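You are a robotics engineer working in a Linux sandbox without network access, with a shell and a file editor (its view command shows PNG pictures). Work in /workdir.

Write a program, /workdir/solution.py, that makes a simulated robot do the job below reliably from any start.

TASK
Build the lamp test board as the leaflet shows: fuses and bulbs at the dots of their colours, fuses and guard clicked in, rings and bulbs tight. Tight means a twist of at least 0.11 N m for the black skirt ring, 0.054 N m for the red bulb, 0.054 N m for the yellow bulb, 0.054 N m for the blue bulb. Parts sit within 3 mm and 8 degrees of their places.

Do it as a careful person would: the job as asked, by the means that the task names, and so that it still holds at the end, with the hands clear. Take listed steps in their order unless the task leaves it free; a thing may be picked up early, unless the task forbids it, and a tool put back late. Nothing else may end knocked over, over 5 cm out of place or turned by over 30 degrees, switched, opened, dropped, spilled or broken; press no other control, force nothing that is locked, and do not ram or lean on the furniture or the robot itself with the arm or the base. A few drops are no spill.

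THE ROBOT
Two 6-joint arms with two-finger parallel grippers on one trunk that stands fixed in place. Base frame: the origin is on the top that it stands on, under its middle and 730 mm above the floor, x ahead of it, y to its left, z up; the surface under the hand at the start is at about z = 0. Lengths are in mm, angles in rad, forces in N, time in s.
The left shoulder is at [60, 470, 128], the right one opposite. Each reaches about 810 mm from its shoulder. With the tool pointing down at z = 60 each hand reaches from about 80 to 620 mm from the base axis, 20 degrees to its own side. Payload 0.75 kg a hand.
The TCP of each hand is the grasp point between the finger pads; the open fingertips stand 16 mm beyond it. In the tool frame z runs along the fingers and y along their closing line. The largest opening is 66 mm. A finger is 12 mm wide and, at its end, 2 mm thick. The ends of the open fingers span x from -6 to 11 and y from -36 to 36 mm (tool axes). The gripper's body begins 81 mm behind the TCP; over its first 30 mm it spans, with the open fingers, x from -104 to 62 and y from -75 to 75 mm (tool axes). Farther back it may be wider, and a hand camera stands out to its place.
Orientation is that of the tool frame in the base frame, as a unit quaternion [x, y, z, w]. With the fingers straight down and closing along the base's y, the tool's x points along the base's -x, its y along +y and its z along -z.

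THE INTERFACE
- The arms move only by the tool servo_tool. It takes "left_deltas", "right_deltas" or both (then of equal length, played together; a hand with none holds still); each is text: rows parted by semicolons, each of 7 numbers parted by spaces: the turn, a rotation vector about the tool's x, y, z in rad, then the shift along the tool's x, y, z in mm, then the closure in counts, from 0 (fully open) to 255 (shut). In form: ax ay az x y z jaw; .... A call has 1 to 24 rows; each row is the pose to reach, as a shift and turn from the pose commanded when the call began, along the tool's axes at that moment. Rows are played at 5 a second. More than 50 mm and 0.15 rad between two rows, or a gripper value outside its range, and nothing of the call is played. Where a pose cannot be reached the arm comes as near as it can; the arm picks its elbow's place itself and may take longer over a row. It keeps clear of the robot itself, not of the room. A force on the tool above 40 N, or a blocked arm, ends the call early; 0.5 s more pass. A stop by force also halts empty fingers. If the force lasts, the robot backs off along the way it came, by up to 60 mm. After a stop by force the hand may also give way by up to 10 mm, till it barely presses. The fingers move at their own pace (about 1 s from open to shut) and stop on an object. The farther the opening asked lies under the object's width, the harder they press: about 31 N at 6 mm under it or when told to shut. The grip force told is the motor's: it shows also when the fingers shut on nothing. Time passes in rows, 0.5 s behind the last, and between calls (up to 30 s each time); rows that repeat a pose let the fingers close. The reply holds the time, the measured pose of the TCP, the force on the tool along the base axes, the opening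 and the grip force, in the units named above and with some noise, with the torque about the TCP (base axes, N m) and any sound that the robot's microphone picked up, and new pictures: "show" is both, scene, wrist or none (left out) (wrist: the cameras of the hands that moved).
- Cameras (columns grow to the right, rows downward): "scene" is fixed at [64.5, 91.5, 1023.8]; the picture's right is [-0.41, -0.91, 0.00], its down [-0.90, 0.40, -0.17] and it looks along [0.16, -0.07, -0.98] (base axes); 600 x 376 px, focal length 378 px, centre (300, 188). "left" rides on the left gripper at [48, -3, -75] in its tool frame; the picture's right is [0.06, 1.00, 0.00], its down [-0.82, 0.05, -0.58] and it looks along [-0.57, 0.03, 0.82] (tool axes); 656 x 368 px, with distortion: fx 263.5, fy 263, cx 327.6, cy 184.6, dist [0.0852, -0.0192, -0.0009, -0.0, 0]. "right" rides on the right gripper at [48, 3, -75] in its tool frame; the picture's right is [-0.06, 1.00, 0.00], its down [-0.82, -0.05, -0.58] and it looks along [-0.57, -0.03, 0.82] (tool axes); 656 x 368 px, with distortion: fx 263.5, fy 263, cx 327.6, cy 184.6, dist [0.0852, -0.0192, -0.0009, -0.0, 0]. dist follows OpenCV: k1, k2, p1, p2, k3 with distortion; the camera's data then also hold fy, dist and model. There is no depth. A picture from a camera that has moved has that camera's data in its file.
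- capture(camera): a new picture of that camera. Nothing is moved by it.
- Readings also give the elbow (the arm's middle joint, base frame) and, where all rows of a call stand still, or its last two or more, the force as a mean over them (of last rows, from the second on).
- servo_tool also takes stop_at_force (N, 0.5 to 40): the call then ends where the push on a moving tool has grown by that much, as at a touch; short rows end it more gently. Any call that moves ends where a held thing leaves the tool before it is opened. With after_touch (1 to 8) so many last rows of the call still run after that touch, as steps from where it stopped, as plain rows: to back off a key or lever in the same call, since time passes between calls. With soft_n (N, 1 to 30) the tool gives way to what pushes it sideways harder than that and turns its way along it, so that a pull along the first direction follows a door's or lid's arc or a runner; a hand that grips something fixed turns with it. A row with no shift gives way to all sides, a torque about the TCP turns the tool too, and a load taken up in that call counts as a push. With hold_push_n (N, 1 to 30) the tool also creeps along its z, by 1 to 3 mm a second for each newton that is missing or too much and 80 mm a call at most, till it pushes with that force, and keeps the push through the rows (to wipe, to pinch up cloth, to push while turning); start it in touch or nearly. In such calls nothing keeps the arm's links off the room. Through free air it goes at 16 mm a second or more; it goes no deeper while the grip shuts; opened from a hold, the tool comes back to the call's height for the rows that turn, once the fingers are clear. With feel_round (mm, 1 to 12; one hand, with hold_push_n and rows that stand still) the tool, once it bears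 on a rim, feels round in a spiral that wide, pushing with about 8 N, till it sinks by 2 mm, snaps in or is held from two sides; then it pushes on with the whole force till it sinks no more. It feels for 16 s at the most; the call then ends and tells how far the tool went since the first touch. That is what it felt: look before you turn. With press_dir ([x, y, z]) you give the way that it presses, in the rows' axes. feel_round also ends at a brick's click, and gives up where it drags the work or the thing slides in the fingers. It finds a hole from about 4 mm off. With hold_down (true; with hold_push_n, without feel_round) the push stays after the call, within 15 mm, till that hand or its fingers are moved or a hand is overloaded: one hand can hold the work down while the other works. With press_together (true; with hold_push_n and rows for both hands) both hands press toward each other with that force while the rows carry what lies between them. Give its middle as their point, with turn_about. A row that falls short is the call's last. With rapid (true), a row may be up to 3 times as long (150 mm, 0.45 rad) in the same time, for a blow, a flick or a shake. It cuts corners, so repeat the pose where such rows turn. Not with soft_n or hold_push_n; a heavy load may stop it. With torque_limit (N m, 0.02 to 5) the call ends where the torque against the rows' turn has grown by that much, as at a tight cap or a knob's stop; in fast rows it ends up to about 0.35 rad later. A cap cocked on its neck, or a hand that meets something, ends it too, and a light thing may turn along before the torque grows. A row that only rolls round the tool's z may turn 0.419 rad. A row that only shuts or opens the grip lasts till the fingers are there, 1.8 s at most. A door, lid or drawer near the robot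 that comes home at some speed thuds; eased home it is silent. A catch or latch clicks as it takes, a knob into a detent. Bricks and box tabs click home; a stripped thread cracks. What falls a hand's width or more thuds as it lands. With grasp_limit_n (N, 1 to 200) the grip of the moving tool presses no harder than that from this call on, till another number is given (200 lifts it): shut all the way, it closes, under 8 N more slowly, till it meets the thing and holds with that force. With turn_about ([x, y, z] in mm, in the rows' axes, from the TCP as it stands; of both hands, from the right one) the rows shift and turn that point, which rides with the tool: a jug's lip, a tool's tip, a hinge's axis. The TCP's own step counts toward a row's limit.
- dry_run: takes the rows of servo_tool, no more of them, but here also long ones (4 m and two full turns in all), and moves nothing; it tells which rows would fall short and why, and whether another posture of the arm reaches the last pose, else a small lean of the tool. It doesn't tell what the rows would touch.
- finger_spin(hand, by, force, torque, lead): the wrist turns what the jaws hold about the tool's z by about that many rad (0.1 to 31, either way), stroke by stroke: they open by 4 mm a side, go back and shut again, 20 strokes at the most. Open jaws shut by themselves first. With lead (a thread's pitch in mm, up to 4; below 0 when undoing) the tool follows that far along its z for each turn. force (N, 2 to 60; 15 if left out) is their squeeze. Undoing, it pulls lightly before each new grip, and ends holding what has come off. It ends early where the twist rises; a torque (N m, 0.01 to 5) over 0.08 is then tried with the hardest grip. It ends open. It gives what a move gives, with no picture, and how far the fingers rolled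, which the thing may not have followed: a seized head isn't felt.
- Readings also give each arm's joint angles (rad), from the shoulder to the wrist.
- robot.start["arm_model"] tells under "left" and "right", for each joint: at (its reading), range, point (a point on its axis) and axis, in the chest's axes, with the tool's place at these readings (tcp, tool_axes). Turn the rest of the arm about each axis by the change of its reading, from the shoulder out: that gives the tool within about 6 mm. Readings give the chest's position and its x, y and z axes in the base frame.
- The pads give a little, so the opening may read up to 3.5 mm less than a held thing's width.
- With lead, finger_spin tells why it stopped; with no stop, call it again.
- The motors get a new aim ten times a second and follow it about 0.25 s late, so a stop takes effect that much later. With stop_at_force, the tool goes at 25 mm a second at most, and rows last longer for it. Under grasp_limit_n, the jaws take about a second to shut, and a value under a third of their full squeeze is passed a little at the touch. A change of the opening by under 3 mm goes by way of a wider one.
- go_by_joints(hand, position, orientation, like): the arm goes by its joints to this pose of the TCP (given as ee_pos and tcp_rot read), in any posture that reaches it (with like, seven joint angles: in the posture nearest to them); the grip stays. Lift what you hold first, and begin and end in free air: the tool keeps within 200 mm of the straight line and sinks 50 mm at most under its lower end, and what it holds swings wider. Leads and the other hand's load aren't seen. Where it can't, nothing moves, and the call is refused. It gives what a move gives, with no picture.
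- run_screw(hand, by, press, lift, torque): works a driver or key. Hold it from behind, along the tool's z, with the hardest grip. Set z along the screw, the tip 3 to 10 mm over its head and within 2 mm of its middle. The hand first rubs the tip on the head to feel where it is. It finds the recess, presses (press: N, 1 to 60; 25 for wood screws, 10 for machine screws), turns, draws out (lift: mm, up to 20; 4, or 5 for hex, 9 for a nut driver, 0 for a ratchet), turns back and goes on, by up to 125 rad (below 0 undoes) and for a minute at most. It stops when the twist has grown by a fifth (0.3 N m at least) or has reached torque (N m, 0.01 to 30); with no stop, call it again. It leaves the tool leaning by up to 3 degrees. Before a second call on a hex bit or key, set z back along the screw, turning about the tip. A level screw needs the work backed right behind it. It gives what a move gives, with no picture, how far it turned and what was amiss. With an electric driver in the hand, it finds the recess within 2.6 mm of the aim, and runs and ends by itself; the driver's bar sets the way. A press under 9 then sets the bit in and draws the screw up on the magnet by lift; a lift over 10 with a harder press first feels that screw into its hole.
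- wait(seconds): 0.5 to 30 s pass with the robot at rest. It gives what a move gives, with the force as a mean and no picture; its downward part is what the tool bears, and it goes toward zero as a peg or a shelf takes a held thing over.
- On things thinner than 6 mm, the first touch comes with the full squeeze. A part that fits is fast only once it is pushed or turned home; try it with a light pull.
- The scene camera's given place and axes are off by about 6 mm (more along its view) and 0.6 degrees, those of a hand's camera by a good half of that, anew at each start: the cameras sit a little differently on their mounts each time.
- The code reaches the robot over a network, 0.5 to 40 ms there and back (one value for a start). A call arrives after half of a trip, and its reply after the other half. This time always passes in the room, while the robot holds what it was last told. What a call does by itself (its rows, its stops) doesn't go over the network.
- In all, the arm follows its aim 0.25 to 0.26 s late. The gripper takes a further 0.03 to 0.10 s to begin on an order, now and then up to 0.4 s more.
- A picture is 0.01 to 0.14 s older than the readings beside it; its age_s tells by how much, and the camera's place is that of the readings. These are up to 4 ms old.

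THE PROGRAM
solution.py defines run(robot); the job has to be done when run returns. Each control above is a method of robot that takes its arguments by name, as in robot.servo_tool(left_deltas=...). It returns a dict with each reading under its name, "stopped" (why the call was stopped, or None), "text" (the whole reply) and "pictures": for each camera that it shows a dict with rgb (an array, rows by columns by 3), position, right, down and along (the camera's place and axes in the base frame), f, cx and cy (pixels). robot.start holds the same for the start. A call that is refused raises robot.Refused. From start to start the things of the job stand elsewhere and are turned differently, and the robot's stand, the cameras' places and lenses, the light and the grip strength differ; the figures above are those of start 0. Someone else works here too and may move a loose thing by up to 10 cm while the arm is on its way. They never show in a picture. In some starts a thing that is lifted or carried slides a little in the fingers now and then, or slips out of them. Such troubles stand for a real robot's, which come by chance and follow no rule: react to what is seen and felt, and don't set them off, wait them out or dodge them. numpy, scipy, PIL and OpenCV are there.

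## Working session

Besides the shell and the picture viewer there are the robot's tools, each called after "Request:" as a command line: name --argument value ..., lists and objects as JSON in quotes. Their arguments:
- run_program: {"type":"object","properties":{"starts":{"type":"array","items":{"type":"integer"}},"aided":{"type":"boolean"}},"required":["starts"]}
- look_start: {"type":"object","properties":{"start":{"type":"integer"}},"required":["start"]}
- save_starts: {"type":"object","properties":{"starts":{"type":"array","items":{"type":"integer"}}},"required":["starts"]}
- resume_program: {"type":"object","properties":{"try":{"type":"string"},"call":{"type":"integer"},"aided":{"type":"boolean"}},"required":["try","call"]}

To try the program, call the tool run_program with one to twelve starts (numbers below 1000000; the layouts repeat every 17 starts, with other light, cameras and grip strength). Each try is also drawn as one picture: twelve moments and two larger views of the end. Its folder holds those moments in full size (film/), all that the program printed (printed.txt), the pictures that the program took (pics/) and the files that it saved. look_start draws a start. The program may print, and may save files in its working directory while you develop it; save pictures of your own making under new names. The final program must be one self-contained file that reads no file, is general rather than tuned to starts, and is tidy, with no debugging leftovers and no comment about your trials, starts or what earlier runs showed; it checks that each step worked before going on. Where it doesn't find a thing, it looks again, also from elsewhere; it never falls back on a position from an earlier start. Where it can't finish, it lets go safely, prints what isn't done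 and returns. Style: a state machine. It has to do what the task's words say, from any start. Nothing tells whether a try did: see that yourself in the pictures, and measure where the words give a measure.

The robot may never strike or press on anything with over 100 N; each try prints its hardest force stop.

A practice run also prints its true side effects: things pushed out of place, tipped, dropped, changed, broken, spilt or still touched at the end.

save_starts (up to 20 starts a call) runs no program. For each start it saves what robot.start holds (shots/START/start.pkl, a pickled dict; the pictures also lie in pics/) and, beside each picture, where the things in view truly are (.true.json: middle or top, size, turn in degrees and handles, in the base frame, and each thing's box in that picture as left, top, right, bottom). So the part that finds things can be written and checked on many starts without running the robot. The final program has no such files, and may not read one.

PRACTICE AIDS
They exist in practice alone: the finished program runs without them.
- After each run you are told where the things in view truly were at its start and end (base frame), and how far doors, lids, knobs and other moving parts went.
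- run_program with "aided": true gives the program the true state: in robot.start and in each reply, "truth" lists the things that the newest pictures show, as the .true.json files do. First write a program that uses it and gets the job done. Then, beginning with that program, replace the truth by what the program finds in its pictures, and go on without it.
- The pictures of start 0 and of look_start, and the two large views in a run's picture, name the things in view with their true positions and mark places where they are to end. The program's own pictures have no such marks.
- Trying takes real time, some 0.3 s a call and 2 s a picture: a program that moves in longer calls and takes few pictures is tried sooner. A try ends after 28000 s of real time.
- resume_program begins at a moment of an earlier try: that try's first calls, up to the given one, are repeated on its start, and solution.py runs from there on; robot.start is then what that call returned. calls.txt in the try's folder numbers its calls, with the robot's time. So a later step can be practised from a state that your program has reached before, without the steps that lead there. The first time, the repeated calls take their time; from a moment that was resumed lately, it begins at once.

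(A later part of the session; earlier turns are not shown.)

```bash
cd /workdir && cat src/h_station.py
```

```text
from g_parts import *

# ---------------------------------------------------------------- moving about and looking

PARK = (300, 470, 260)
# For the left hand: x, y, z, yaw and pitch in degrees. The right hand mirrors them.
SURVEY = ((380, 380, 230, 0, -20), (380, 150, 230, 0, -20), (230, 130, 230, 0, -20), (100, 200, 230, -70, -15),
          (200, 330, 230, -20, -20))
SECOND_SURVEY = ((440, 300, 220, 50, 10), (420, 120, 200, -60, 10), (300, 60, 200, 30, -10), (170, 90, 220, -110, -10),
                 (90, 180, 200, -165, 0), (380, 470, 220, -70, 0))
SAFE_HEIGHT = 125.0  # of the tool, above every part of the kit


def count_near(place, others):
    return sum(length((place - other)[:2]) < 18 for other in others)


def evidence_for(kind, fit, views, masks):
    """How well all pictures that show its place bear out a fit."""
    middle = apply(fit.pose, kind.middle)
    checks = [kind.fit(view, fit.pose, hidden=mask) for view, mask in zip(views, masks)
              if unit(view.camera[:3, 3] - middle)[2] > 0.55 and view.shows(view.project(middle), mask)]
    scores = [check.score for check in checks if check.share > 0.6]
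    return (sum(scores) + fit.score + 0.5) / (len(scores) + 2)


class Part:
    """One part of the kit. Its pose is None while its place is not known."""

    def __init__(self, kind):
        self.kind, self.pose, self.seat = kind, None, None
        self.doubtful = False  # it was seen only faintly, so something taller may stand in its place
        self.upset = False  # it may have toppled
        self.wedged = False  # the fingers met something else on their way to it
        self.sized_up_at = np.inf  # where it was when it was last seen from the side

    @property
    def middle(self):
        return apply(self.pose, self.kind.middle)


class Station:
    """The two arms and what is known of the table."""

    def __init__(self, robot, parts):
        self.robot, self.parts = robot, parts
        self.arms = [Arm(robot, name) for name in ("left", "right")]
        self.room = Room()
        self.board = self.first_place = None  # the base's pose, and its corners when the table was surveyed
        self.views, self.sightings, self.finger_fits = [], [], {}
        self.gains = {arm.name: 1.0 for arm in self.arms}
        self.finds = []  # each kind and pose in which a part was found

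    def bodies(self, without=None):
        """The corners of the base and of each part whose place is known."""
        if self.board is None:
            return []
        return [apply(self.board, box(*BOARD_HALF, 0, BOARD_TOP))] + self.part_bodies(without)

    def part_bodies(self, without=None):
        return [apply(part.pose, part.kind.corners) for part in self.parts if part.pose is not None and part is not without]

    def free_round(self, places, without=None, caution=1.0):
        """How far places on the table are from the parts, and from the racks on which they may have been found."""
        free = Solids(self.part_bodies(without)).clearances(places)
        for kind, T in self.finds:
            if kind.rack:
                free = np.minimum(free, np.linalg.norm(places - T[:3, 3], axis=1) - caution * kind.rack)
        return free

    def over_board(self, place):
        return bool(np.all(np.abs(apply(inverse(self.board), place)[:2]) < BOARD_HALF))

    def lies_on_board(self, part):
        return part.pose is not None and self.over_board(part.middle)

    def move_board(self, seen):
        board = shift(*seen[:2, 3], 0) @ spin(heading(seen[:3, 0]))
        for part in self.parts:
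            if part.seat is not None:
                part.pose = board @ inverse(self.board) @ part.pose
        self.board = board

    def clearance(self, arm, q, solids, points=None):
        points = apply(arm.chain.tool(q + arm.offsets), hand_points(arm.width) if points is None else points)
        return min(solids.clearances(points).min(), self.room.clearance(points), arm_clearance(arm, q))

    def park(self, arm):
        goal = pointing_down(np.multiply(PARK, [1, arm.side, 1]), 0.0)
        if length(goal[:3, 3] - arm.tool[:3, 3]) > 60:
            q = arm.solve(goal)
            q[5] = np.clip(arm.q[5], -1.6, 1.6)
            self.travel(arm, arm.chain.tool(q + arm.offsets), alone=False)

    def make_way_for(self, arm):
        self.park(next(other for other in self.arms if other is not arm))

    def travel(self, arm, goal, load=None, alone=True):
        """Takes the tool to a pose by the lowest way that is clear. The load's corners are in the tool's axes."""
        if alone:
            self.make_way_for(arm)
        arm.fix_aim()
        solids, here = Solids(self.bodies()), arm.tool
        points = hand_points(max(arm.width, arm.jaw))
        points = points if load is None else np.vstack([points, load])
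        ends = [arm.q, arm.solve(goal)]
        enough = min([20.0] + [self.clearance(arm, q, solids, points) - 2 for q in ends])
        middle = (here[:3, 3] + goal[:3, 3]) / 2
        best = (-np.inf, ends)
        for rise, detour in itertools.product((None, 0, 20, 45, 80, 140), (0, 0.5, 1)):
            stops = list(ends)
            if rise is not None:
                height = max(here[2, 3], goal[2, 3]) + rise
                stops[1:1] = [arm.solve(shift(0, 0, height - T[2, 3]) @ T) for T in (here, goal)]
            if detour:
                half = len(stops) // 2
                q = arm.between(stops[half - 1], stops[half], 0.5)
                aside = ([260, 200 * arm.side, 0] - middle) * [detour, detour, 0]
                stops.insert(half, np.r_[arm.chain.solve(shift(*aside) @ arm.chain.tool(q))[:5], q[5]])
            stops = stops[:1] + [b for a, b in zip(stops, stops[1:]) if length(b - a) > 0.004]
            way = [q for a, b in zip(stops, stops[1:]) for q in arm.straight(a, b)] or ends[1:]
            least = min(self.clearance(arm, q, solids, points) for q in way)
            if least > best[0] + 2:
                best = (least, way)
            if least >= enough:
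                break
        #D if best[0] < 8: log('tight way', best[0], enough, goal[:3, 3])
        arm.follow(best[1])

    def look(self, arm):
        reply = arm.play([arm.aim], show="wrist")
        view = View(reply["pictures"][arm.name], arm.q, self.gains[arm.name])
        if arm.width > OPEN - 1 and self.board is None:
            fit = fit_fingers(view, arm.told_mount, OPEN)
            if arm.name not in self.finger_fits or fit.support > self.finger_fits[arm.name].support:
                self.finger_fits[arm.name] = fit
                arm.mount = arm.told_mount @ step_pose(fit.values)
        view.camera = arm.camera_at(view.q)
        hide_fingers(view, arm.mount, arm.width)
        #D event('view', arm=arm.name, q=arm.q, truth=SPY.truth, width=arm.width, camera=view.camera, mount=arm.mount, tool=arm.tool, board=self.board)
        return view

    def viewpoint(self, arm, target, distance, roll, pitch=0.0, slant=0.25, lowest=SAFE_HEIGHT):
        """A tool pose from which the camera sees the target at this slant to the fingers, leaning if it must."""
        outward = heading(target - arm.chain.shoulder)
        solids = Solids(self.bodies())
        for lean in np.radians([0, 8, -8, 16, -16, 24, 32, -24, 40]):
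            T = pose(turn(-level(outward + np.pi / 2) * lean)) @ pointing_down(0 * Z, outward + roll, pitch)
            T[:3, 3] = target - T[:3, :3] @ (arm.mount[:3, 3] + distance * unit([-slant, 0, 1]))
            T[2, 3] = max(T[2, 3], lowest + 70 * abs(np.sin(lean)))
            q = arm.solve(T, 0.04)
            if q is not None and self.clearance(arm, q, solids, hand_points(OPEN)) > 15:
                return T
        return None

    def look_from(self, arm, goal):
        """A picture from this pose, or from as near to it as the arm gets."""
        try:
            self.travel(arm, goal)
        except Trouble:
            arm.retreat(30)
        return self.look(arm)

    def side_views(self, arm, part):
        """Pictures of a part from low down, from those sides where no other part is in the way."""
        solids, target = Solids(self.part_bodies(part)), part.middle * [1, 1, 0.6]
        arm.jaw = OPEN
        for roll in (0.0, 1.8, -1.8, 0.9, -0.9, 2.6, -2.6):
            goal = self.viewpoint(arm, target, 220, roll, 0.1, 1.1, 85)
            if goal is not None and solids.clearances(np.linspace(target, (goal @ arm.mount)[:3, 3], 25)[3:]).min() > 8:
                yield self.look_from(arm, goal)

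    def survey_from(self, arm, goal):
        view = self.look_from(arm, goal)
        self.views.append((arm, view))
        fit = find_board(view)
        if fit is not None:
            self.sightings.append(Sighting(arm, view, fit))

    def rounds(self, spots, arms=None):
        """Each arm with each of these poses to look from."""
        return [(arm, pointing_down((x, y * arm.side, z), np.radians(yaw * arm.side), np.radians(pitch)))
                for arm in arms or self.arms for x, y, z, yaw, pitch in spots]

    def calibrate(self):
        self.board = calibrate(self.arms, self.sightings, [self.finger_fits[arm.name] for arm in self.arms])
        self.first_place = self.bodies()[0]
        for arm in self.arms:
            views = [view for other, view in self.views if other is arm]
            for view in views:
                view.camera = arm.camera_at(view.q)
            self.gains[arm.name] = colour_gains(views, self.board)
            for view in views:
                view.balance(self.gains[arm.name])

    def chart(self):
        #D if not self.views: return
        known = [self.first_place] + [apply(T, kind.corners) for kind, T in self.finds]
        self.room.chart([view for _, view in self.views], lambda view: view.hidden_with(known))

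    def hidden_from_search(self, view, clips):
        """What a search for loose parts passes over: the solid parts that are known, the base's dots and maybe its clips."""
        marks = [dot(i) + lathe((radius, 0)) for i in range(3) for dot, radius in ((lamp_dot, 6), (fuse_dot, 3))]
        marks += [box(*BLOCK_HALF, BOARD_TOP, 33) + FUSE_Y * Y] * clips
        guard = next(part for part in self.parts if isinstance(part.kind, Guard))
        return view.hidden_with(self.part_bodies(guard) + [apply(self.board, mark) for mark in marks])

    def oddness(self, kind, T):
        """By how much a find counts less for being far from the kit, in the air or inside something else."""
        x, y, _ = middle = apply(T, kind.middle)
        remote = np.clip(max(x - 560, -x - 20, abs(y) - 450), 0, 100) + max(x - 640, 0)
        aloft = not kind.floats and not self.over_board(middle) and apply(T, kind.corners)[:, 2].min() > 10
        buried = max(self.room.at(self.room.depth, middle) - 25, POLE_RADIUS + 40 - np.hypot(x, y), 0)
        return remote / 1000 + 0.08 * aloft + buried / 100

    def candidates(self, kind, views, lost=None, doubted=()):
        """Evidence, middle and pose of all that looks like this kind of part, or like this lost one."""
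        masks = [self.hidden_from_search(view, kind.clicks and lost is None) for view in views]
        fits = [fit for view, mask in zip(views, masks)
                for fit in (kind.seek(view, mask) if lost is None else kind.seek_fallen(view, mask, lost.upset))]
        places, found = list(doubted) * 3, []
        for fit in sorted(fits, key=lambda fit: -fit.score):
            middle = apply(fit.pose, kind.middle)
            if len(found) < 20 and count_near(middle, places) < 1 + 2 * kind.floats:
                places.append(middle)
                found.append((evidence_for(kind, fit, views, masks) - self.oddness(kind, fit.pose), middle, fit.pose))
        return found

    def locate(self, part, evidence, T):
        #D log('stock', part.kind.name, evidence, truth_error(part.kind, T), np.degrees(tilt(T)))
        part.pose, part.doubtful = T, evidence < 0.68
        self.finds.append((part.kind, T))

    def take_stock(self, kind):
        """Gives the parts of a kind the places on which the survey's pictures agree best."""
        missing, places = [part for part in self.parts if part.kind is kind and part.pose is None], []
        for evidence, middle, T in sorted(self.candidates(kind, [view for _, view in self.views]), key=lambda entry: -entry[0]):
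            if missing and evidence > 0.55 and not count_near(middle, places):
                self.locate(missing.pop(), evidence, T)
                places.append(middle)

    def see_board(self, view, near, held=()):
        """The base's pose as a picture shows it round the point near, or None if it is not where it was."""
        hidden = view.hidden_with(self.part_bodies() + list(held))
        for spread, reaches in (([1.5, 1.5, 0.6, 0.003, 0.003, 0.01], (8, 4, 2.5)), ([6, 6, 0.6, 0.003, 0.003, 0.08], (24, 10, 4, 2.5))):
            fit = fit_board(view, self.board, spread, reaches, hidden, near)
            #D log('  board', fit.support, fit.count, fit.values[:3], fit.values[3:] * 1000, np.sqrt(np.diag(fit.covariance))[:3])
            if fit.support > 0.75 and fit.count >= 30:
                seen = view.camera @ fit.local
                self.move_board(seen)
                return seen
        return None

    def study_board(self):
        """Looks at the base from many sides with each hand, which tells how the arms truly stand."""
        self.calibrate()
        for arm in self.arms[::-1]:
            middle = apply(self.board, (0, -15, BOARD_TOP))
            nearer = self.board[:3, 0] * np.sign(self.board[:3, 0] @ (arm.chain.shoulder - middle))
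            for roll, along, distance, pitch in ((0.0, -30, 190, 0.2), (1.0, 70, 230, -0.25), (2.4, 0, 190, 0.0),
                                                 (1.6, -40, 180, 0.15), (0.0, 50, 260, -0.3), (-1.2, 80, 180, 0.1),
                                                 (-2.3, 20, 240, -0.2), (-1.6, -20, 180, -0.1)):
                goal = self.viewpoint(arm, middle + along * nearer, distance, roll * arm.side, pitch)
                if goal is not None:
                    self.survey_from(arm, goal)
        self.calibrate()
```

```bash
cd /workdir && cat src/e_board.py
```

```text
from d_fingers import *

# ---------------------------------------------------------------- the wooden base

# The base's axes: x from the red dot to the blue one, y from the fuses to the lamps, z up from the table.
COLOURS = ("red", "yellow", "blue")
BOARD_HALF, BOARD_TOP = (150.0, 65.0), 18.0
BLOCK_HALF, BLOCK_TOP = (73.6, 9.9), 22.7
LAMP_STEP, LAMP_Y, DOT_Y = 95.0, 24.0, -8.0
FUSE_STEP, FUSE_Y = 50.0, -42.0
BOARD_COLOUR = np.array([200.0, 141.0, 82.5])  # as a camera with no cast shows it
ON_WOOD = {"red": unit([0.1, -1, -0.3]), "yellow": unit([0.3, 0.8, -0.6]), "blue": unit([-0.8, 0, 0.8])}
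ON_BLACK = {"red": X, "yellow": unit([1, 0.8, 0]), "blue": unit([0, 0.4, 1])}


def lamp_dot(index):
    return np.array([(index - 1) * LAMP_STEP, DOT_Y, BOARD_TOP + 0.1])


def fuse_dot(index):
    return np.array([(index - 1) * FUSE_STEP, FUSE_Y, BLOCK_TOP + 0.1])


BOARD_EDGES = joined([rectangle([0, -0.3, BOARD_TOP], 149.05, 64.35, unit([0.5, 1, 0]), 4.0, 0.4)]
                     + [circle(lamp_dot(i), 5.94, ON_WOOD[colour], 24) for i, colour in enumerate(COLOURS)])
FUSE_DOT_EDGES = joined([circle(fuse_dot(i), 4.06, ON_BLACK[colour], 16) for i, colour in enumerate(COLOURS)])
BLOCK_EDGES = rectangle([0, FUSE_Y, BLOCK_TOP], *BLOCK_HALF, -BRIGHT, 3.0, 0.7)


def board_edges(eye):
    far_side = ((eye - BLOCK_EDGES.points) * BLOCK_EDGES.inward).sum(1) > -8
    return joined([BOARD_EDGES, FUSE_DOT_EDGES, BLOCK_EDGES[far_side]])


def fit_board(view, board, spread, reaches, hidden=None, pivot=(0, 0, BOARD_TOP)):
    """Fits the base near this pose; the values are a step about the pivot, in the base's axes."""
    local, back = inverse(view.camera) @ board @ shift(*pivot), inverse(shift(*pivot))
    return Fit(view, board_edges, lambda values: local @ step_pose(values) @ back, spread, reaches, hidden)


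def find_board(view, hidden_for=lambda board: None):
    """Searches a picture for the base by pairs of its dots; gives the best fit or None."""
    dots = [(i, view.on_level(blob.centre, BOARD_TOP + 2))
            for i, colour in enumerate(COLOURS) for blob in view.blobs(view.painted(colour))
            if blob.oval > 0.93 and 5 < blob.size_at(BOARD_TOP) < 17]
    best = None
    for (i, first), (j, second) in itertools.combinations(dots, 2):
        for dot in (lamp_dot, fuse_dot):
            if i == j or not 0.78 < length(second - first) / length(dot(j) - dot(i)) < 1.25:
                continue
            middle, eye = (first + second) / 2, view.camera[:3, 3]
            middle = eye + (middle - eye) * length(dot(j) - dot(i)) / length(second - first)
            pivot = (dot(i) + dot(j)) / 2
            board = shift(*middle) @ spin(heading(second - first)) @ shift(*-pivot)
            fit = fit_board(view, board, [8, 8, 15, 0.08, 0.08, 0.05], (12, 8, 4, 2.5), hidden_for(board), pivot)
            if fit.support > 0.65 and fit.share > 0.3 and (best is None or fit.support > best.support):
                best = fit
            if best is not None and best.support > 0.85:
                return best
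    return best


def colour_gains(views, board):
    """By how much to scale one camera's red, green and blue for the bare base to show in its own colour."""
    top = apply(board, np.array([(x, y, BOARD_TOP) for x in range(-140, 141, 5) for y in range(-25, 60, 5)]))
    gains = [np.ones(3)]
    for view in views:
        pixels = view.project(top)
        shown = view.shows(pixels)
        if shown.mean() > 0.5:
            gains.append(np.clip(BOARD_COLOUR / (np.median(view.sample(view.rgb, pixels[shown]), 0) + 0.1), 0.6, 1.6))
    gains = np.array(gains)
    return np.median(gains / gains[:, 1:2], 0) * np.median(gains[:, 1]) ** 0.7


class Sighting:
    """The base as one hand's camera saw it, with the arm's motor angles."""

    SPREAD = np.array([20, 20, 20, 0.1, 0.1, 0.1])
    UNMODELLED = np.array([0.3, 0.3, 0.3, 0.002, 0.002, 0.002])

    def __init__(self, arm, view, fit):
        fit = Fit(view, board_edges, lambda values, local=fit.local: local @ step_pose(values), self.SPREAD, (2.5,))
        self.arm, self.q, self.local = arm, view.q, fit.local
        self.weight = np.linalg.cholesky(np.linalg.inv(fit.covariance + np.diag(self.UNMODELLED ** 2))).T


def calibrate(arms, sightings, finger_fits):
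    """Sets the joints' zero offsets and the cameras' mounts so that all sightings agree; gives the base's pose."""
    last = sightings[-1]
    guess = last.arm.camera_at(last.q) @ last.local
    finger_weights = [np.linalg.cholesky(np.linalg.inv(fit.covariance)).T for fit in finger_fits]

    def adopt(values):
        for arm, own in zip(arms, values[3:].reshape(2, 12)):
            arm.offsets, arm.mount = own[:6], arm.told_mount @ step_pose(own[6:])
        return shift(*values[:2], 0) @ spin(values[2])

    def misses(values):
        board, found = adopt(values), []
        for own, fit, weight in zip(values[3:].reshape(2, 12), finger_fits, finger_weights):
            found += [own[:6] / 0.04, weight @ (own[6:] - fit.values)]
        for seen in sightings:
            found.append(seen.weight @ pose_step(inverse(seen.arm.camera_at(seen.q) @ seen.local) @ board))
        return np.concatenate(found)

    start = np.concatenate([[*guess[:2, 3], heading(guess[:3, 0])]]
                           + [np.r_[arm.offsets, fit.values] for arm, fit in zip(arms, finger_fits)])
    start = least_squares(misses, start, x_scale="jac", max_nfev=8).x
    result = least_squares(misses, start, x_scale="jac", loss="cauchy", f_scale=3.0, max_nfev=12)
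    #D log('calibration', len(sightings), np.sqrt(np.mean(result.fun ** 2)), np.abs(result.fun).max(), result.x[:3], *[np.r_[o[:6] * 1000, o[6:9], o[9:] * 1000].round(1) for o in result.x[3:].reshape(2, 12)])
    return adopt(result.x)
```

```bash
cd /workdir && sed -n 1,330p src/j_job.py
```

```text
from i_plan import *

# ---------------------------------------------------------------- the job

NUDGES = ((0, 0), (0, 0), (0, 0), (1, 0), (-1, 0), (0, 1), (0, -1))  # mm, for the tries at putting a part in
MOST_TRIES, MOST_TROUBLES, MOST_TOWS = 16, 40, 4
TOWING_LAG = 11.0  # mm by which the soft arm trails its aim under the base's friction
SLOW = 0.04  # rad a row: the wrist overshoots a stop by about a row, and slipping fingers shove the lamp aside


class Seat:
    """The place of one part on the base."""

    def __init__(self, kind, x, y, name):
        self.kind, self.name = kind, name
        self.pose = shift(x, y, kind.seat_height)
        self.done, self.tries = False, 0


def leaflet():
    """The steps of the leaflet in their order, each as a list of seats."""
    fuses, bulbs = [Fuse(colour) for colour in COLOURS], [Bulb(colour) for colour in COLOURS]
    steps = [[Seat(fuse, (i - 1) * FUSE_STEP, FUSE_Y, fuse.name) for i, fuse in enumerate(fuses)],
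             [Seat(Guard(), 0, FUSE_Y, "guard")]]
    for kinds in ([Foot()] * 3, [Shell()] * 3, [Ring()] * 3, bulbs):
        steps.append([Seat(kind, (i - 1) * LAMP_STEP, LAMP_Y, f"{kind.name} at the {COLOURS[i]} dot") for i, kind in enumerate(kinds)])
    return steps


class Job:
    """The state machine. Each state is a method that returns the next one."""

    def __init__(self, robot):
        self.steps = leaflet()
        self.seats = [seat for step in self.steps for seat in step]
        self.station = Station(robot, [Part(seat.kind) for seat in self.seats])
        self.barred, self.doubted, self.troubles, self.tows = [], [], 0, 0
        self.seat = self.part = self.plan = self.arm = self.sweep = None
        self.grip = None  # the pose of the held part in the tool's axes
        self.goal = None  # where the part is to go, as the last picture showed it
        self.lost_at = None
        self.drifts, self.snaps, self.tamped = [], 0, False
        self.turned, self.stalls = 0.0, 0

    def run(self, state=None):
        state = state or self.survey
        while state is not None:
            #D on_state(self, state)
            try:
                state = state()
            except (Trouble, self.station.robot.Refused) as trouble:
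                #D log('TROUBLE', trouble)
                self.troubles += 1
                state = self.recover if self.troubles < MOST_TROUBLES and state != self.finish else self.report

    @property
    def kind(self):
        return self.seat.kind

    @property
    def load(self):
        return None if self.grip is None else apply(self.grip, self.kind.corners)

    @property
    def opening(self):
        return self.kind.opening_for(self.plan.grip) if self.plan.outcome is None else opening_round(self.kind, self.plan.grip)

    def holds(self):
        if self.plan.outcome is not None:
            return 20 < self.arm.width < self.opening - 3
        return abs(self.arm.width - self.kind.width_in(self.plan.grip) + 1) < 3

    def clicked(self):
        return self.arm.snaps > self.snaps

    # -------- finding things

    def survey(self):
        station = self.station
        for spots in (SURVEY, SECOND_SURVEY):
            for arm, goal in station.rounds(spots):
                station.survey_from(arm, goal)
            if station.sightings:
                station.study_board()
                #D event('calibrated', offsets=[a.offsets for a in self.station.arms], gains=station.gains, mounts=[a.mount for a in self.station.arms], board=self.station.board)
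                return self.take_stock
        return self.finish

    def take_stock(self):
        station = self.station
        for kind in sorted(dict.fromkeys(seat.kind for seat in self.seats[::-1]), key=lambda kind: isinstance(kind, Guard)):
            station.take_stock(kind)
        station.chart()
        return self.tow_base

    def tow_base(self):
        """Draws the bare base away from where no arm has room to work on it."""
        station = self.station
        self.tows += 1
        if self.tows > MOST_TOWS or awkwardness(station.arms, station.board) < 5 * self.tows:
            return self.choose
        tow = Tow(station)
        #D log('TOW', awkwardness(station.arms, station.board), tow.way, tow.arm.name, lp(tow.tool))
        if not tow.way.any():
            return self.choose
        arm = self.arm = tow.arm
        arm.jaw = opening = 2 * BLOCK_HALF[1] + 14
        station.travel(arm, raised(tow.tool, 40))
        arm.line_up(tow.tool, 4.0, 1.0)
        arm.sink(tow.tool, 2)
        arm.set_jaw(0)
        arm.rest()
        #D state(arm, 'closed', tow.tool)
        if abs(arm.width - 2 * BLOCK_HALF[1]) < 4:
            grip = inverse(arm.tool) @ station.board
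            arm.move(shift(*tow.way + TOWING_LAG * unit(tow.way)) @ arm.tool, 8.0)
            arm.rest()
            station.move_board(arm.tool @ grip)
        #D state(arm, 'towed', shift(*tow.way) @ tow.tool)
        arm.set_jaw(opening)
        arm.move(raised(arm.tool, 40), 20.0)
        return self.find_base

    def lookouts(self, place, arms=None):
        """Arms and poses from which to look for a thing: first over its last place, then all round."""
        station = self.station
        near = [] if place is None else [(self.arm, station.viewpoint(self.arm, place, 280, roll)) for roll in (0.0, 2.0, -2.0)]
        return [(arm, goal) for arm, goal in near + station.rounds(SURVEY + SECOND_SURVEY, arms) if goal is not None]

    def miss_part(self):
        """The part is not where it was thought to be."""
        self.lost_at, self.part.pose, self.part.doubtful = self.part.middle, None, False
        self.doubted.append(self.lost_at)
        return self.search

    def search(self):
        """Looks for a lost part. The longer that takes, the fainter the find that is followed up."""
        station, part, found = self.station, self.part, []

        def merit(entry):
            return entry[0] - (0 if self.lost_at is None else min(length((entry[1] - self.lost_at)[:2]) / 3000, 0.06))

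        for count, (arm, goal) in enumerate(self.lookouts(self.lost_at)):
            arm.jaw = OPEN
            found += station.candidates(self.kind, [station.look_from(arm, goal)], part, self.doubted)
            evidence, _, T = max(found, key=merit, default=(0, None, None))
            #D log('  found', [(round(e, 2), m.round()) for e, m, _ in sorted(found, key=merit)[-3:]])
            if evidence > max(0.7 - 0.03 * count, 0.6):
                station.locate(part, evidence, T)
                station.chart()
                break
        else:
            self.doubted, part.upset = [], True
            self.seat.tries += 5
        self.lost_at = None
        return self.choose

    def find_base(self):
        station = self.station
        on_board = [apply(inverse(station.board) @ part.pose, part.kind.corners) for part in station.parts if part.seat]
        for arm, goal in self.lookouts(station.board[:3, 3], [self.arm]):
            station.travel(arm, goal, self.load)
            view = station.look(arm)
            held = [] if self.grip is None else [apply(arm.tool, self.load)]
            fit = find_board(view, lambda board: view.hidden_with(held + [apply(board, body) for body in on_board]))
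            if fit is not None:
                station.move_board(view.camera @ fit.local)
                return self.go_on
        return self.finish

    def see_seat(self, view):
        """The seat's pose as a picture shows it, or None if the base is not where it was."""
        held = [] if self.grip is None else [apply(self.arm.tool, self.load)]
        board = self.station.see_board(view, self.seat.pose[:3, 3], held)
        return None if board is None else board @ self.seat.pose

    def see_held(self, view, above=-np.inf):
        arm, fits = self.arm, []
        for spread, reaches in ((self.kind.held_spread, (12, 4, 2.5)), ([5, 1, 5, 0.02, 0.25, 0.15], (26, 10, 4, 2.5))):
            fits.append(self.kind.fit(view, arm.tool @ self.grip, np.array(spread), reaches, axes=arm.tool[:3, :3], above=above))
            if fits[0].support > 0.75:
                break
        fit = fits[-1] if fits[-1].support > fits[0].support + 0.08 else fits[0]
        #D log('  held', fit.score, fit.support, fits.index(fit), fit.values[:3], np.degrees(fit.values[3:]), 'handle', apply(inverse(arm.tool) @ fit.pose, self.kind.handle))
        if fit.support > 0.6:
            self.grip = inverse(arm.tool) @ fit.pose

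    # -------- taking a part to its seat

    def pairs(self, seats):
        """Which part goes to which of these like seats: from left to right, but one that lies at a seat stays there."""
        def cost(seat, part):
            way = 100 * X if part.pose is None else (self.station.board @ seat.pose)[:3, 3] - part.middle
            return way[1] ** 2 - 1e6 * (length(way[:2]) < 40)

        parts = [part for part in self.station.parts if part.kind is seats[0].kind and part.seat is None]
        return zip(seats, min(itertools.permutations(parts), key=lambda order: sum(map(cost, seats, order))))

    def choose(self):
        """Takes up the easiest seat of the leaflet's next step, but first a part that lies about on the base."""
        station = self.station
        seats = next((step for step in ([seat for seat in step if not seat.done] for step in self.steps) if step), None)
        if seats is None:
            return self.finish
        options = [(Plan() if part.pose is None else Planner(station, part, station.board @ seat.pose, self.barred).plan(), seat, part)
                   for kind in dict.fromkeys(seat.kind for seat in seats)
                   for seat, part in self.pairs([seat for seat in seats if seat.kind is kind])]
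        self.plan, self.seat, self.part = min(options, key=lambda option: option[0].cost - 50 * station.lies_on_board(option[2]))
        self.seat.tries += 1
        if self.seat.tries > MOST_TRIES:
            return self.finish
        if self.plan.arm is None:
            self.part.pose, self.barred = None, []
            return self.search
        self.arm = self.plan.arm
        #D log('PLAN', self.seat.name, self.plan.cost, self.arm.name, self.plan.final, lp(self.plan.source), lp(self.plan.target), lp(self.plan.grip))
        return self.size_up if self.stance_unknown() else self.approach

    def stance_unknown(self):
        return self.kind.stances is not None and length((self.part.middle - self.part.sized_up_at)[:2]) > 5 + self.seat.tries

    def size_up(self):
        """Looks at a bulb from three sides, since from above its ball hides which way it points."""
        kind, part, middles, votes = self.kind, self.part, [], 0.0
        for view in self.station.side_views(self.arm, part):
            fit = kind.refit(view, part.pose, view.hidden)
            if fit.score > 0.55:
                middles.append(apply(fit.pose, kind.middle))
                votes = votes + kind.votes(view, middles[-1])
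            #D log('  sized', fit.score, np.max(votes), np.degrees(turn_vector(kind.stances[np.argmax(votes)])), truth_error(kind, fit.pose))
            if len(middles) == 3:
                break
        part.sized_up_at = np.mean(middles or [part.middle], 0)
        part.pose = kind.standing(part.sized_up_at, votes, part.pose[:3, 2])
        self.seat.tries -= 0.75
        return self.choose

    def rise_over(self, T, tool):
        """How far the tool must rise for its fingers to hover over the part in this pose."""
        return apply(T, self.kind.corners)[:, 2].max() + FINGER_END + HOVER - tool[2, 3]

    def approach(self):
        station, arm, kind, plan = self.station, self.arm, self.kind, self.plan
        station.make_way_for(arm)
        for T in (plan.target, plan.source):
            tool = T @ inverse(plan.grip)
            if not arm.can_take([arm.solve(raised(tool, height)) for height in (50, 25, -4)]).all():
                self.barred.append((arm, tool))
                self.seat.tries -= 0.75
                return self.choose
        arm.jaw = self.opening
        station.travel(arm, raised(tool, self.rise_over(plan.source, tool) + 50 * self.part.doubtful))
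        view = station.look(arm)
        doubtful, self.part.doubtful = self.part.doubtful, False
        fit = kind.refit(view, plan.source, view.hidden, self.part.upset)
        if length((plan.source - plan.target)[:2, 3]) < 6:
            fit = best_of([fit, kind.fit_seated(view, plan.source)])
        #D log('  seen', fit.score, fit.share, lp(inverse(plan.source) @ fit.pose), truth_error(kind, fit.pose), np.degrees(tilt(fit.pose)))
        if fit.score < 0.7 - 0.01 * self.seat.tries - max(0.05 * doubtful, 0.12 * kind.lies(fit.pose)):
            return self.miss_part
        self.part.pose = kind.turned_like(fit.pose, plan.source)
        step = pose_step(inverse(plan.source) @ self.part.pose)
        if doubtful or length(step[:3]) > 10 or length(step[3:]) > 0.3:
            return self.choose
        plan.source = self.part.pose
        return self.grasp

    def grasp(self):
        arm = self.arm
        tool = self.part.pose @ inverse(self.plan.grip)
        arm.line_up(tool, 3.0, 1.0)
        for _ in range(3):
            arm.sink(tool)
            arm.rest()
            if arm.tool[2, 3] < tool[2, 3] + 1.5:
                break
        grip = inverse(arm.tool) @ self.part.pose
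        #D state(arm, 'grasp', tool)
        landed = arm.tool[2, 3] > tool[2, 3] + 6
        if not landed:
            arm.set_jaw(0)
        #D state(arm, 'closed', tool)
        if landed or not self.holds():
            self.part.wedged = arm.width > self.kind.width + 2 and bool(self.kind.end_grips())
            self.barred.append((arm, tool))
            raise Trouble(f"the fingers missed the {self.kind.name}")
        self.grip, self.part.pose, self.part.wedged, self.part.sized_up_at = grip, None, False, np.inf
        self.drifts, self.snaps, self.tamped, self.turned, self.stalls = [], arm.snaps, False, 0.0, 0
        arm.move(raised(arm.tool, max(42 - apply(arm.tool, self.load)[:, 2].min(), 25)), 20.0)
        return self.carry

    def carry(self):
        self.goal = self.plan.target
        self.station.travel(self.arm, raised(self.goal @ inverse(self.grip), self.kind.entry + HOVER), self.load)
        return self.aim

    def put_back(self):
        plan = self.plan
        plan.target, plan.final, self.drifts = plan.source, False, []
        plan.outcome = None if plan.outcome is None else plan.source
        return self.carry

    def aim(self):
        station = self.station
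        view = station.look(self.arm)
        if not self.holds():
            raise Trouble(f"the {self.kind.name} has left the fingers")
        self.see_held(view)
        if self.plan.final:
            turn_in_seat = inverse(station.board @ self.seat.pose) @ self.plan.target
            seat = self.see_seat(view)
            if seat is None:
                self.arm.retreat(40)
                seat = self.see_seat(station.look(self.arm))
            if seat is None:
                self.barred.append((self.arm, self.plan.target @ inverse(self.plan.grip)))
                return self.find_base
            self.goal, self.plan.target = seat @ turn_in_seat, station.board @ self.seat.pose @ turn_in_seat
        return self.insert

    def insert(self):
        arm, kind = self.arm, self.kind
        nudge = np.r_[NUDGES[len(self.drifts)], 0] * (not kind.clicks) - sum(self.drifts) / (len(self.drifts) + 1)
        gate = shift(*nudge) @ raised(self.goal @ inverse(self.grip), kind.entry)
        arm.line_up(gate, 5.0, 0.6 if self.plan.final else 1.5)
        #D state(arm, 'lined', self.goal @ inverse(self.grip), arm.aside(gate))
        arm.sink(gate, kind.entry + 3)
        #D state(arm, 'sunk', self.goal @ inverse(self.grip))
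        if not self.plan.final:
            return self.release
```

```bash
cd /workdir && sed -n 330,620p src/j_job.py
```

```text
            return self.release
        if kind.wiggle:
            arm.wiggle(kind.wiggle)
            #D state(arm, 'sunk', self.goal @ inverse(self.grip))
        miss = pose_step(inverse(self.goal) @ arm.tool @ self.grip)
        if kind.clicks:
            if self.clicked() or miss[2] < 8 and abs(miss[0]) < kind.end_play:
                return self.press
        else:
            if miss[2] < 3 and (miss[2] > 1.5 or length(miss[:2]) > 1.5):
                self.see_held(self.station.look(arm), kind.sunk)
                miss = pose_step(inverse(self.goal) @ arm.tool @ self.grip)
                #D log('  again', miss[:3], np.degrees(miss[3:]), truth_on_board(self.seat))
            if miss[2] < kind.slack and length(miss[3:5]) < 0.09:
                return self.release
        self.drifts.append(np.clip(arm.tool[:3, 3] - gate[:3, 3], -1.2, 1.2) * [1, 1, 0])
        arm.rest()
        arm.move(raised(gate, HOVER), 20.0)
        return self.aim if len(self.drifts) < len(NUDGES) else self.put_back

    def press_home(self, forces, lowest):
        """Presses harder and harder, till once more after the click or till the tool is too low."""
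        arm = self.arm
        for force in forces:
            heard = self.clicked()
            arm.press(force)
            #D log(f'  press {force}', arm.tool[2, 3] - lowest, arm.force)
            if heard or arm.tool[2, 3] < lowest:
                return

    def press(self):
        self.press_home((12, 17, 22), (self.goal @ inverse(self.grip))[2, 3] - 2)
        return self.release

    def release(self):
        arm, part = self.arm, self.part
        arm.rest()
        part.pose, self.grip = arm.tool @ self.grip if self.plan.outcome is None else self.plan.outcome, None
        part.seat = self.seat if self.plan.final else None
        arm.set_jaw(self.opening)
        arm.move(raised(arm.tool, self.rise_over(part.pose, arm.tool)), 20.0)
        return self.check if self.plan.final else self.choose

    # -------- checking and fastening

    def views_of_seat(self):
        station, arm = self.station, self.arm
        arm.jaw = OPEN
        place = (station.board @ self.seat.pose)[:3, 3]
        if length(arm.tool[:3, 3] - place) < 130:
            yield station.look(arm)
        for roll in (1.3, -1.3, 0.0):
            goal = station.viewpoint(arm, place, 150, roll)
            if goal is not None:
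                yield station.look_from(arm, goal)

    def miss_in(self, view, home):
        """The fit of the part near the pose in which it should sit, and its step from there."""
        fit = self.kind.fit_seated(view, home)
        return fit, pose_step(inverse(home) @ fit.pose)

    def check(self):
        """Looks whether the part sits, if need be from several sides."""
        kind, part, fits = self.kind, self.part, []
        sunk = kind.thread.advance(self.turned) if kind.thread else 0.0
        for view in self.views_of_seat():
            seat = self.see_seat(view)
            if seat is None:
                continue
            self.goal = seat
            fit, miss = self.miss_in(view, raised(seat, -sunk))
            #D log('RESULT', self.seat.name, fit.score, miss[:3], np.degrees(miss[3:]), truth_on_board(self.seat))
            if fit.score > 0.55 and length(miss[:2]) < 3 and -5 < miss[2] < 2.8 and length(miss[3:5]) < 0.085:
                part.pose = raised(self.station.board @ self.seat.pose, -sunk)
                if kind.clicks and not self.clicked() and not self.tamped:
                    return self.tamp
                return self.reach_round if kind.thread else self.tick_off
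            if kind.askew and fit.score > 0.8 and length(miss[3:5]) > 0.085:
                fits = [fit]
                break
            fits.append(kind.refit(view, fit.pose, view.hidden))
        if not fits:
            return self.find_base
        best = max(fits, key=lambda fit: fit.score)
        if kind.clicks and self.clicked():
            return self.tick_off
        if self.turned > 0.5 and length(apply(best.pose, kind.middle) - apply(self.goal, kind.middle)) < 12:
            return self.reach_round
        if kind.clicks and not self.tamped and best.score > 0.45 and length((best.pose - self.goal)[:2, 3]) < 1.5:
            return self.tamp
        part.seat, part.pose, self.lost_at = None, best.pose if best.score > 0.45 else None, self.goal[:3, 3]
        return self.search if part.pose is None else self.choose

    def tamp(self):
        """Presses a part that has not clicked with the tips of the shut fingers."""
        arm = self.arm
        self.tamped = True
        tool = self.plan.target @ inverse(self.plan.grip)
        top = apply(self.goal, self.kind.corners[:, 2].max() * Z)
        tool[:3, 3] = top - tool[:3, :3] @ (3.6, 0, FINGER_END)
        arm.jaw = self.kind.width * 0.3
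        self.station.travel(arm, raised(tool, HOVER))
        arm.line_up(raised(tool, 5), 5.0, 0.6)
        arm.sink(raised(tool, 5), 7)
        self.press_home((14, 22, 30), tool[2, 3] - 3)
        arm.rest()
        arm.move(raised(tool, HOVER), 20.0)
        return self.check

    def screwing_pose(self, roll=None):
        kind = self.kind
        return self.sweep.tool_at(apply(self.goal, kind.handle) + (kind.depth - kind.thread.advance(self.turned)) * Z, roll)

    def reach_round(self):
        """Brings a hand that has room to turn over the part that is to be screwed on."""
        station, sweeps = self.station, []
        for arm in sorted(station.arms, key=lambda arm: length(self.part.middle - arm.chain.shoulder)):
            station.make_way_for(arm)
            sweeps.append(Sweep(station, arm, self.part))
            if sweeps[-1].span > 1:
                break
        self.sweep = max(sweeps, key=lambda sweep: sweep.span)
        #D log('SWEEP', self.sweep.arm.name, self.sweep.first, self.sweep.span)
        if self.sweep.span == 0:
            return self.finish
        self.arm = self.sweep.arm
        self.arm.jaw = OPEN
        tool = self.screwing_pose()
        station.travel(self.arm, raised(tool, self.rise_over(self.part.pose, tool)))
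        self.goal = self.see_seat(station.look(self.arm))
        return self.find_base if self.goal is None else self.screw

    def take_hold(self, roll):
        """Turns the open fingers to the begin of a stroke and shuts them, less hard than would turn the base."""
        arm, tool = self.arm, self.screwing_pose(roll)
        arm.trim(pose(arm.tool[:3, :3], np.r_[tool[:2, 3], arm.tool[2, 3]]), 2.0)
        arm.roll(roll * arm.chain.sense, 0.4)
        if abs(arm.tool[2, 3] - tool[2, 3]) > 3:
            arm.line_up(tool, 0.0, 2.0)
            arm.sink(raised(tool, 1.5))
        arm.trim(pose(tool[:3, :3], np.r_[tool[:2, 3], arm.tool[2, 3]]), 1.0)
        arm.jaw = self.kind.width + 6
        arm.rest()
        arm.set_jaw(0, self.kind.thread.squeeze * (1 + 0.1 * self.stalls))
        if not self.holds():
            raise Trouble(f"the fingers missed the {self.kind.name}")

    def let_go(self):
        self.arm.set_jaw(OPEN)
        self.arm.rest()
        self.arm.fix_aim()

    def lift_off(self):
        self.let_go()
        self.arm.move(raised(self.arm.tool, self.rise_over(self.part.pose, self.arm.tool)), 20.0)

    def stroke_left(self):
        return self.sweep.first + self.sweep.span - self.arm.aim[5] * self.arm.chain.sense

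    def twist_by(self, angle, pace, **options):
        """Turns the held part clockwise by so many rad a row; tells whether the twist stopped it."""
        arm = self.arm
        begin = arm.q[5]
        stalled = arm.roll(arm.aim[5] + angle * arm.chain.sense, pace, **options)
        self.turned += (arm.q[5] - begin) * arm.chain.sense
        #D state(arm, 'rolled', self.screwing_pose(), f'by {angle:.2f} turned {self.turned * 100:.0f} tw {arm.twist * 1000:.0f}', stalled)
        return stalled

    def screw(self):
        """One brisk stroke with a little push, which ends shortly before the thread does."""
        thread = self.kind.thread
        self.take_hold(self.sweep.first)
        self.arm.play([self.arm.sinking_aim(0.007)])
        brisk = min(thread.angle - 0.4 - self.turned, self.sweep.span)
        if brisk > 0.1 and self.stalls == 0 and self.twist_by(brisk, 0.3, torque_limit=thread.limit):
            return self.start_over
        if self.stroke_left() > 0.5 or brisk <= 0.1:
            return self.tighten
        self.let_go()
        return self.screw

    def tighten(self):
        """Turns slowly till the twist stops the wrist twice at the same place."""
        arm, thread = self.arm, self.kind.thread
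        centre = arm.tool[:2, 3]
        if self.twist_by(min(0.8, self.stroke_left()), SLOW, torque_limit=thread.limit):
            self.twist_by(-SLOW, SLOW)
            if self.twist_by(0.25, SLOW, torque_limit=thread.limit):
                self.twist_by(2 * SLOW, SLOW)
                self.twist_by(-SLOW / 2 - thread.play / 2, SLOW)
                self.lift_off()
                return self.check_tight
        slipping = length(arm.tool[:2, 3] - centre) > 3 or self.turned > thread.angle + 2 * np.pi * (1 + self.stalls)
        self.twist_by(-SLOW, SLOW)
        if slipping:
            return self.start_over
        if self.stroke_left() > 0.5:
            return self.tighten
        self.let_go()
        return self.screw

    def start_over(self):
        """Lets go of a part on which the fingers have slipped, since that may have shifted the base."""
        self.stalls += 1
        self.lift_off()
        return self.check if self.stalls < 6 else self.finish

    def check_tight(self):
        """A part that is tight too early and stands too high is cocked."""
        thread, arm = self.kind.thread, self.arm
        view = self.station.look(arm)
        seat = self.see_seat(view)
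        if seat is None:
            return self.find_base
        fit, miss = self.miss_in(view, raised(seat, -thread.advance(np.inf)))
        #D log('TIGHT', self.seat.name, f'{self.turned * 100:.0f}', fit.score, miss[:3], truth_on_board(self.seat))
        if self.turned < thread.angle - 0.8 and miss[2] > 1.2:
            return self.unscrew
        self.part.pose = raised(self.station.board @ self.seat.pose, -thread.advance(np.inf))
        return self.tick_off

    def unscrew(self):
        """One stroke back, till a cocked part is free again."""
        self.take_hold(self.sweep.first + self.sweep.span)
        self.twist_by(-min(self.turned + 1, self.sweep.span), 0.3)
        if self.turned > -0.5:
            self.let_go()
            return self.unscrew
        self.turned = 0.0
        return self.start_over

    def tick_off(self):
        self.seat.done = True
        self.barred, self.doubted = [], []
        return self.choose

    # -------- trouble and the end

    def recover(self):
        """After a stop, a miss or a slip: gets the hand clear and goes on from what still holds."""
        arm = self.arm
        if arm is None:
            return self.survey if self.station.board is None else self.choose
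        if self.grip is not None and self.holds():
            arm.retreat(30)
            self.barred.append((arm, self.plan.target @ inverse(self.plan.grip)))
            return self.carry if len(self.barred) % 3 else self.put_back
        dropped = self.grip is not None
        if dropped:
            seat = self.station.board @ self.seat.pose
            self.lost_at, self.grip, self.part.upset = arm.tool[:3, 3] * [1, 1, 0], None, True
            if self.plan.final and length((self.lost_at - seat[:3, 3])[:2]) < 25:
                self.part.pose, self.part.seat = seat, self.seat
        if arm.jaw == 0:
            arm.set_jaw(min(arm.width + 17, OPEN))
        arm.retreat(np.clip(SAFE_HEIGHT + 20 - arm.tool[2, 3], 10, 70))
        return self.search if dropped and self.part.seat is None else self.go_on

    def go_on(self):
        """Takes the job up again after a break."""
        if self.part is None:
            return self.tow_base
        if self.grip is not None:
            return self.put_back
        if self.part.doubtful and self.part.pose is not None:
            return self.miss_part
        return self.check if self.part.seat and not self.seat.done else self.choose

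    def finish(self):
        if self.grip is not None:
            self.seat.tries = MOST_TRIES
            return self.put_back
        for arm in sorted(self.station.arms, key=lambda arm: arm is not self.arm):
            self.station.park(arm)
        return self.report

    def report(self):
        undone = [seat.name for seat in self.seats if not seat.done]
        print("Not done: " + ", ".join(undone) if undone else "The lamp test board is built.")
        return None


def run(robot):
    Job(robot).run()
```

```bash
cd /workdir && for d in runs/0{21,24,25,28,36}_*; do f=$(ls $d/log.txt 2>/dev/null); [ -n "$f" ] && echo "$d $(grep -h calibration $f | awk '{printf "%s %s %s %s %s | ", $1,$2,$3,$4,$5}')"; done | awk '{print}' | cut -c1-150; cat tmp/cm.py
```

```text
runs/021_start51 [24 p10 42s] calibration 4 | [57 p26 110s] calibration 20 | 
runs/021_start55 [24 p10 43s] calibration 6 | [57 p26 112s] calibration 22 | 
runs/021_start58 [24 p10 42s] calibration 2 | [52 p22 102s] calibration 14 | 
runs/021_start60 [24 p10 42s] calibration 6 | [57 p26 111s] calibration 22 | 
runs/021_start61 [24 p10 42s] calibration 6 | [57 p26 110s] calibration 22 | 
runs/021_start62 [24 p10 42s] calibration 4 | [57 p26 109s] calibration 20 | 
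runs/021_start63 [24 p10 43s] calibration 6 | [57 p26 111s] calibration 22 | 
runs/021_start64 [24 p10 43s] calibration 5 | [58 p26 117s] calibration 21 | 
runs/021_start65 [24 p10 44s] calibration 4 | [57 p26 113s] calibration 20 | 
runs/021_start66 [24 p10 43s] calibration 4 | [58 p26 115s] calibration 20 | 
runs/021_start67 [24 p10 43s] calibration 5 | [57 p26 111s] calibration 21 | 
runs/024_start68 [24 p10 42s] calibration 4 | [57 p26 111s] calibration 20 | 
runs/024_start69 [24 p10 42s] calibration 6 | [57 p26 110s] calibration 22 | 
runs/024_start70 [24 p10 42s] calibration 4 | [57 p26 110s] calibration 20 | 
runs/024_start71 [24 p10 43s] calibration 4 | [57 p26 112s] calibration 20 | 
runs/024_start72 [24 p10 43s] calibration 5 | [57 p26 111s] calibration 21 | 
runs/024_start73 [24 p10 42s] calibration 5 | [57 p26 110s] calibration 21 | 
runs/024_start74 [24 p10 42s] calibration 4 | [58 p26 113s] calibration 20 | 
runs/024_start76 [24 p10 42s] calibration 4 | [58 p26 111s] calibration 20 | 
runs/024_start77 [24 p10 43s] calibration 7 | [57 p26 112s] calibration 23 | 
runs/024_start80 [24 p10 42s] calibration 4 | [57 p26 110s] calibration 20 | 
runs/024_start82 [24 p10 42s] calibration 4 | [57 p26 111s] calibration 20 | 
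runs/025_start102 [24 p10 42s] calibration 4 | [57 p26 110s] calibration 20 | 
runs/025_start39 [24 p10 42s] calibration 5 | [57 p26 109s] calibration 21 | 
runs/025_start65 [24 p10 43s] calibration 4 | [57 p26 112s] calibration 20 | 
runs/025_start75 [24 p10 43s] calibration 2 | [52 p22 102s] calibration 14 | 
runs/025_start78 [24 p10 42s] calibration 4 | [57 p26 110s] calibration 20 | 
runs/025_start79 [24 p10 42s] calibration 4 | [57 p26 110s] calibration 20 | 
runs/025_start81 [24 p10 42s] calibration 5 | [58 p26 116s] calibration 21 | 
runs/025_start83 [24 p10 43s] calibration 4 | [58 p26 114s] calibration 20 | 
runs/025_start84 [24 p10 42s] calibration 5 | [57 p26 109s] calibration 21 | 
runs/025_start85 [24 p10 42s] calibration 4 | [57 p26 110s] calibration 20 | 
runs/025_start97 [24 p10 42s] calibration 6 | [57 p26 110s] calibration 22 | 
runs/028_start103 [24 p10 42s] calibration 5 | [57 p26 110s] calibration 21 | 
runs/028_start104 [24 p10 42s] calibration 4 | [57 p26 110s] calibration 20 | 
runs/028_start105 [24 p10 43s] calibration 5 | [58 p26 112s] calibration 21 | 
runs/028_start106 [24 p10 43s] calibration 6 | [57 p26 112s] calibration 22 | 
runs/028_start107 [24 p10 42s] calibration 5 | [57 p26 110s] calibration 21 | 
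runs/028_start108 [24 p10 43s] calibration 5 | [58 p26 112s] calibration 21 | 
runs/028_start110 [24 p10 43s] calibration 4 | [58 p26 111s] calibration 20 | 
runs/028_start111 [24 p10 43s] calibration 5 | [57 p26 111s] calibration 21 | 
runs/028_start112 [24 p10 42s] calibration 5 | [57 p26 110s] calibration 21 | 
runs/028_start113 [24 p10 43s] calibration 4 | [57 p26 111s] calibration 20 | 
runs/036_start120 [24 p10 42s] calibration 4 | [57 p26 110s] calibration 20 | 
runs/036_start121 [24 p10 42s] calibration 4 | [57 p26 109s] calibration 20 | 
runs/036_start122 [24 p10 44s] calibration 5 | [57 p26 112s] calibration 21 | 
runs/036_start123 [24 p10 42s] calibration 6 | [57 p26 112s] calibration 22 | 
runs/036_start124 [24 p10 42s] calibration 5 | [57 p26 109s] calibration 21 | 
runs/036_start125 [24 p10 42s] calibration 4 | [58 p26 111s] calibration 19 | 
runs/036_start127 [24 p10 41s] calibration 4 | [58 p26 109s] calibration 20 | 
runs/036_start128 [24 p10 42s] calibration 7 | [57 p26 111s] calibration 23 | 
runs/036_start129 [24 p10 43s] calibration 6 | [57 p26 112s] calibration 22 | 
runs/036_start130 [24 p10 42s] calibration 4 | [57 p26 111s] calibration 20 | 
# offline: base moved between sightings
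from load import *
import copy,time
rng=np.random.default_rng(0)
for run in sys.argv[1:]:
    run='runs/'+run; E=events(run); nc=[e for e in E if e['kind']=='calibrated'][0]['n']; V=list(views(run,lambda e:e['n']<=nc)); arms=[next(v.arm for v in V if v.arm.name==n) for n in('left','right')]
    ff=[max((fit_fingers(View(picture(pics(run)[v.e['pic']-1]),v.q),a.told_mount,OPEN) for v in [v for v in V if v.arm is a][:3]),key=lambda f:f.support) for a in arms]
    S=[(v,Sighting(v.arm,v,f)) for v in V for f in [find_board(v)] if f is not None]; B=V[0].board; true=[(a.offsets.copy(),a.mount.copy()) for a in arms]
    print(run,''.join(s.arm.name[0] for _,s in S))
    for d in (0,5,15,40,100):
        out=''
        for k in ((3,7,10,14,18,len(S)-2) if d else (0,)):
            M=shift(*d*level(rng.uniform(0,6.3))); L=[]
            for i,(v,s) in enumerate(S):
                s=copy.copy(s); L.append(s)
                if i>=k: s.local=inverse(v.camera)@M@v.camera@s.local
            for a in arms: a.offsets=np.zeros(6)
            calibrate(arms,L[:6],ff); b=calibrate(arms,L,ff)
            r=sorted(length(s.weight@pose_step(inverse(s.arm.camera_at(s.q)@s.local)@b)) for s in L)
            out+=f" | k{k} r {r[-1]:.0f},{r[-2]:.0f} off {max(np.abs(a.offsets-t[0]).max() for a,t in zip(arms,true))*1000:.0f}"
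        print(d,out,flush=True)
```

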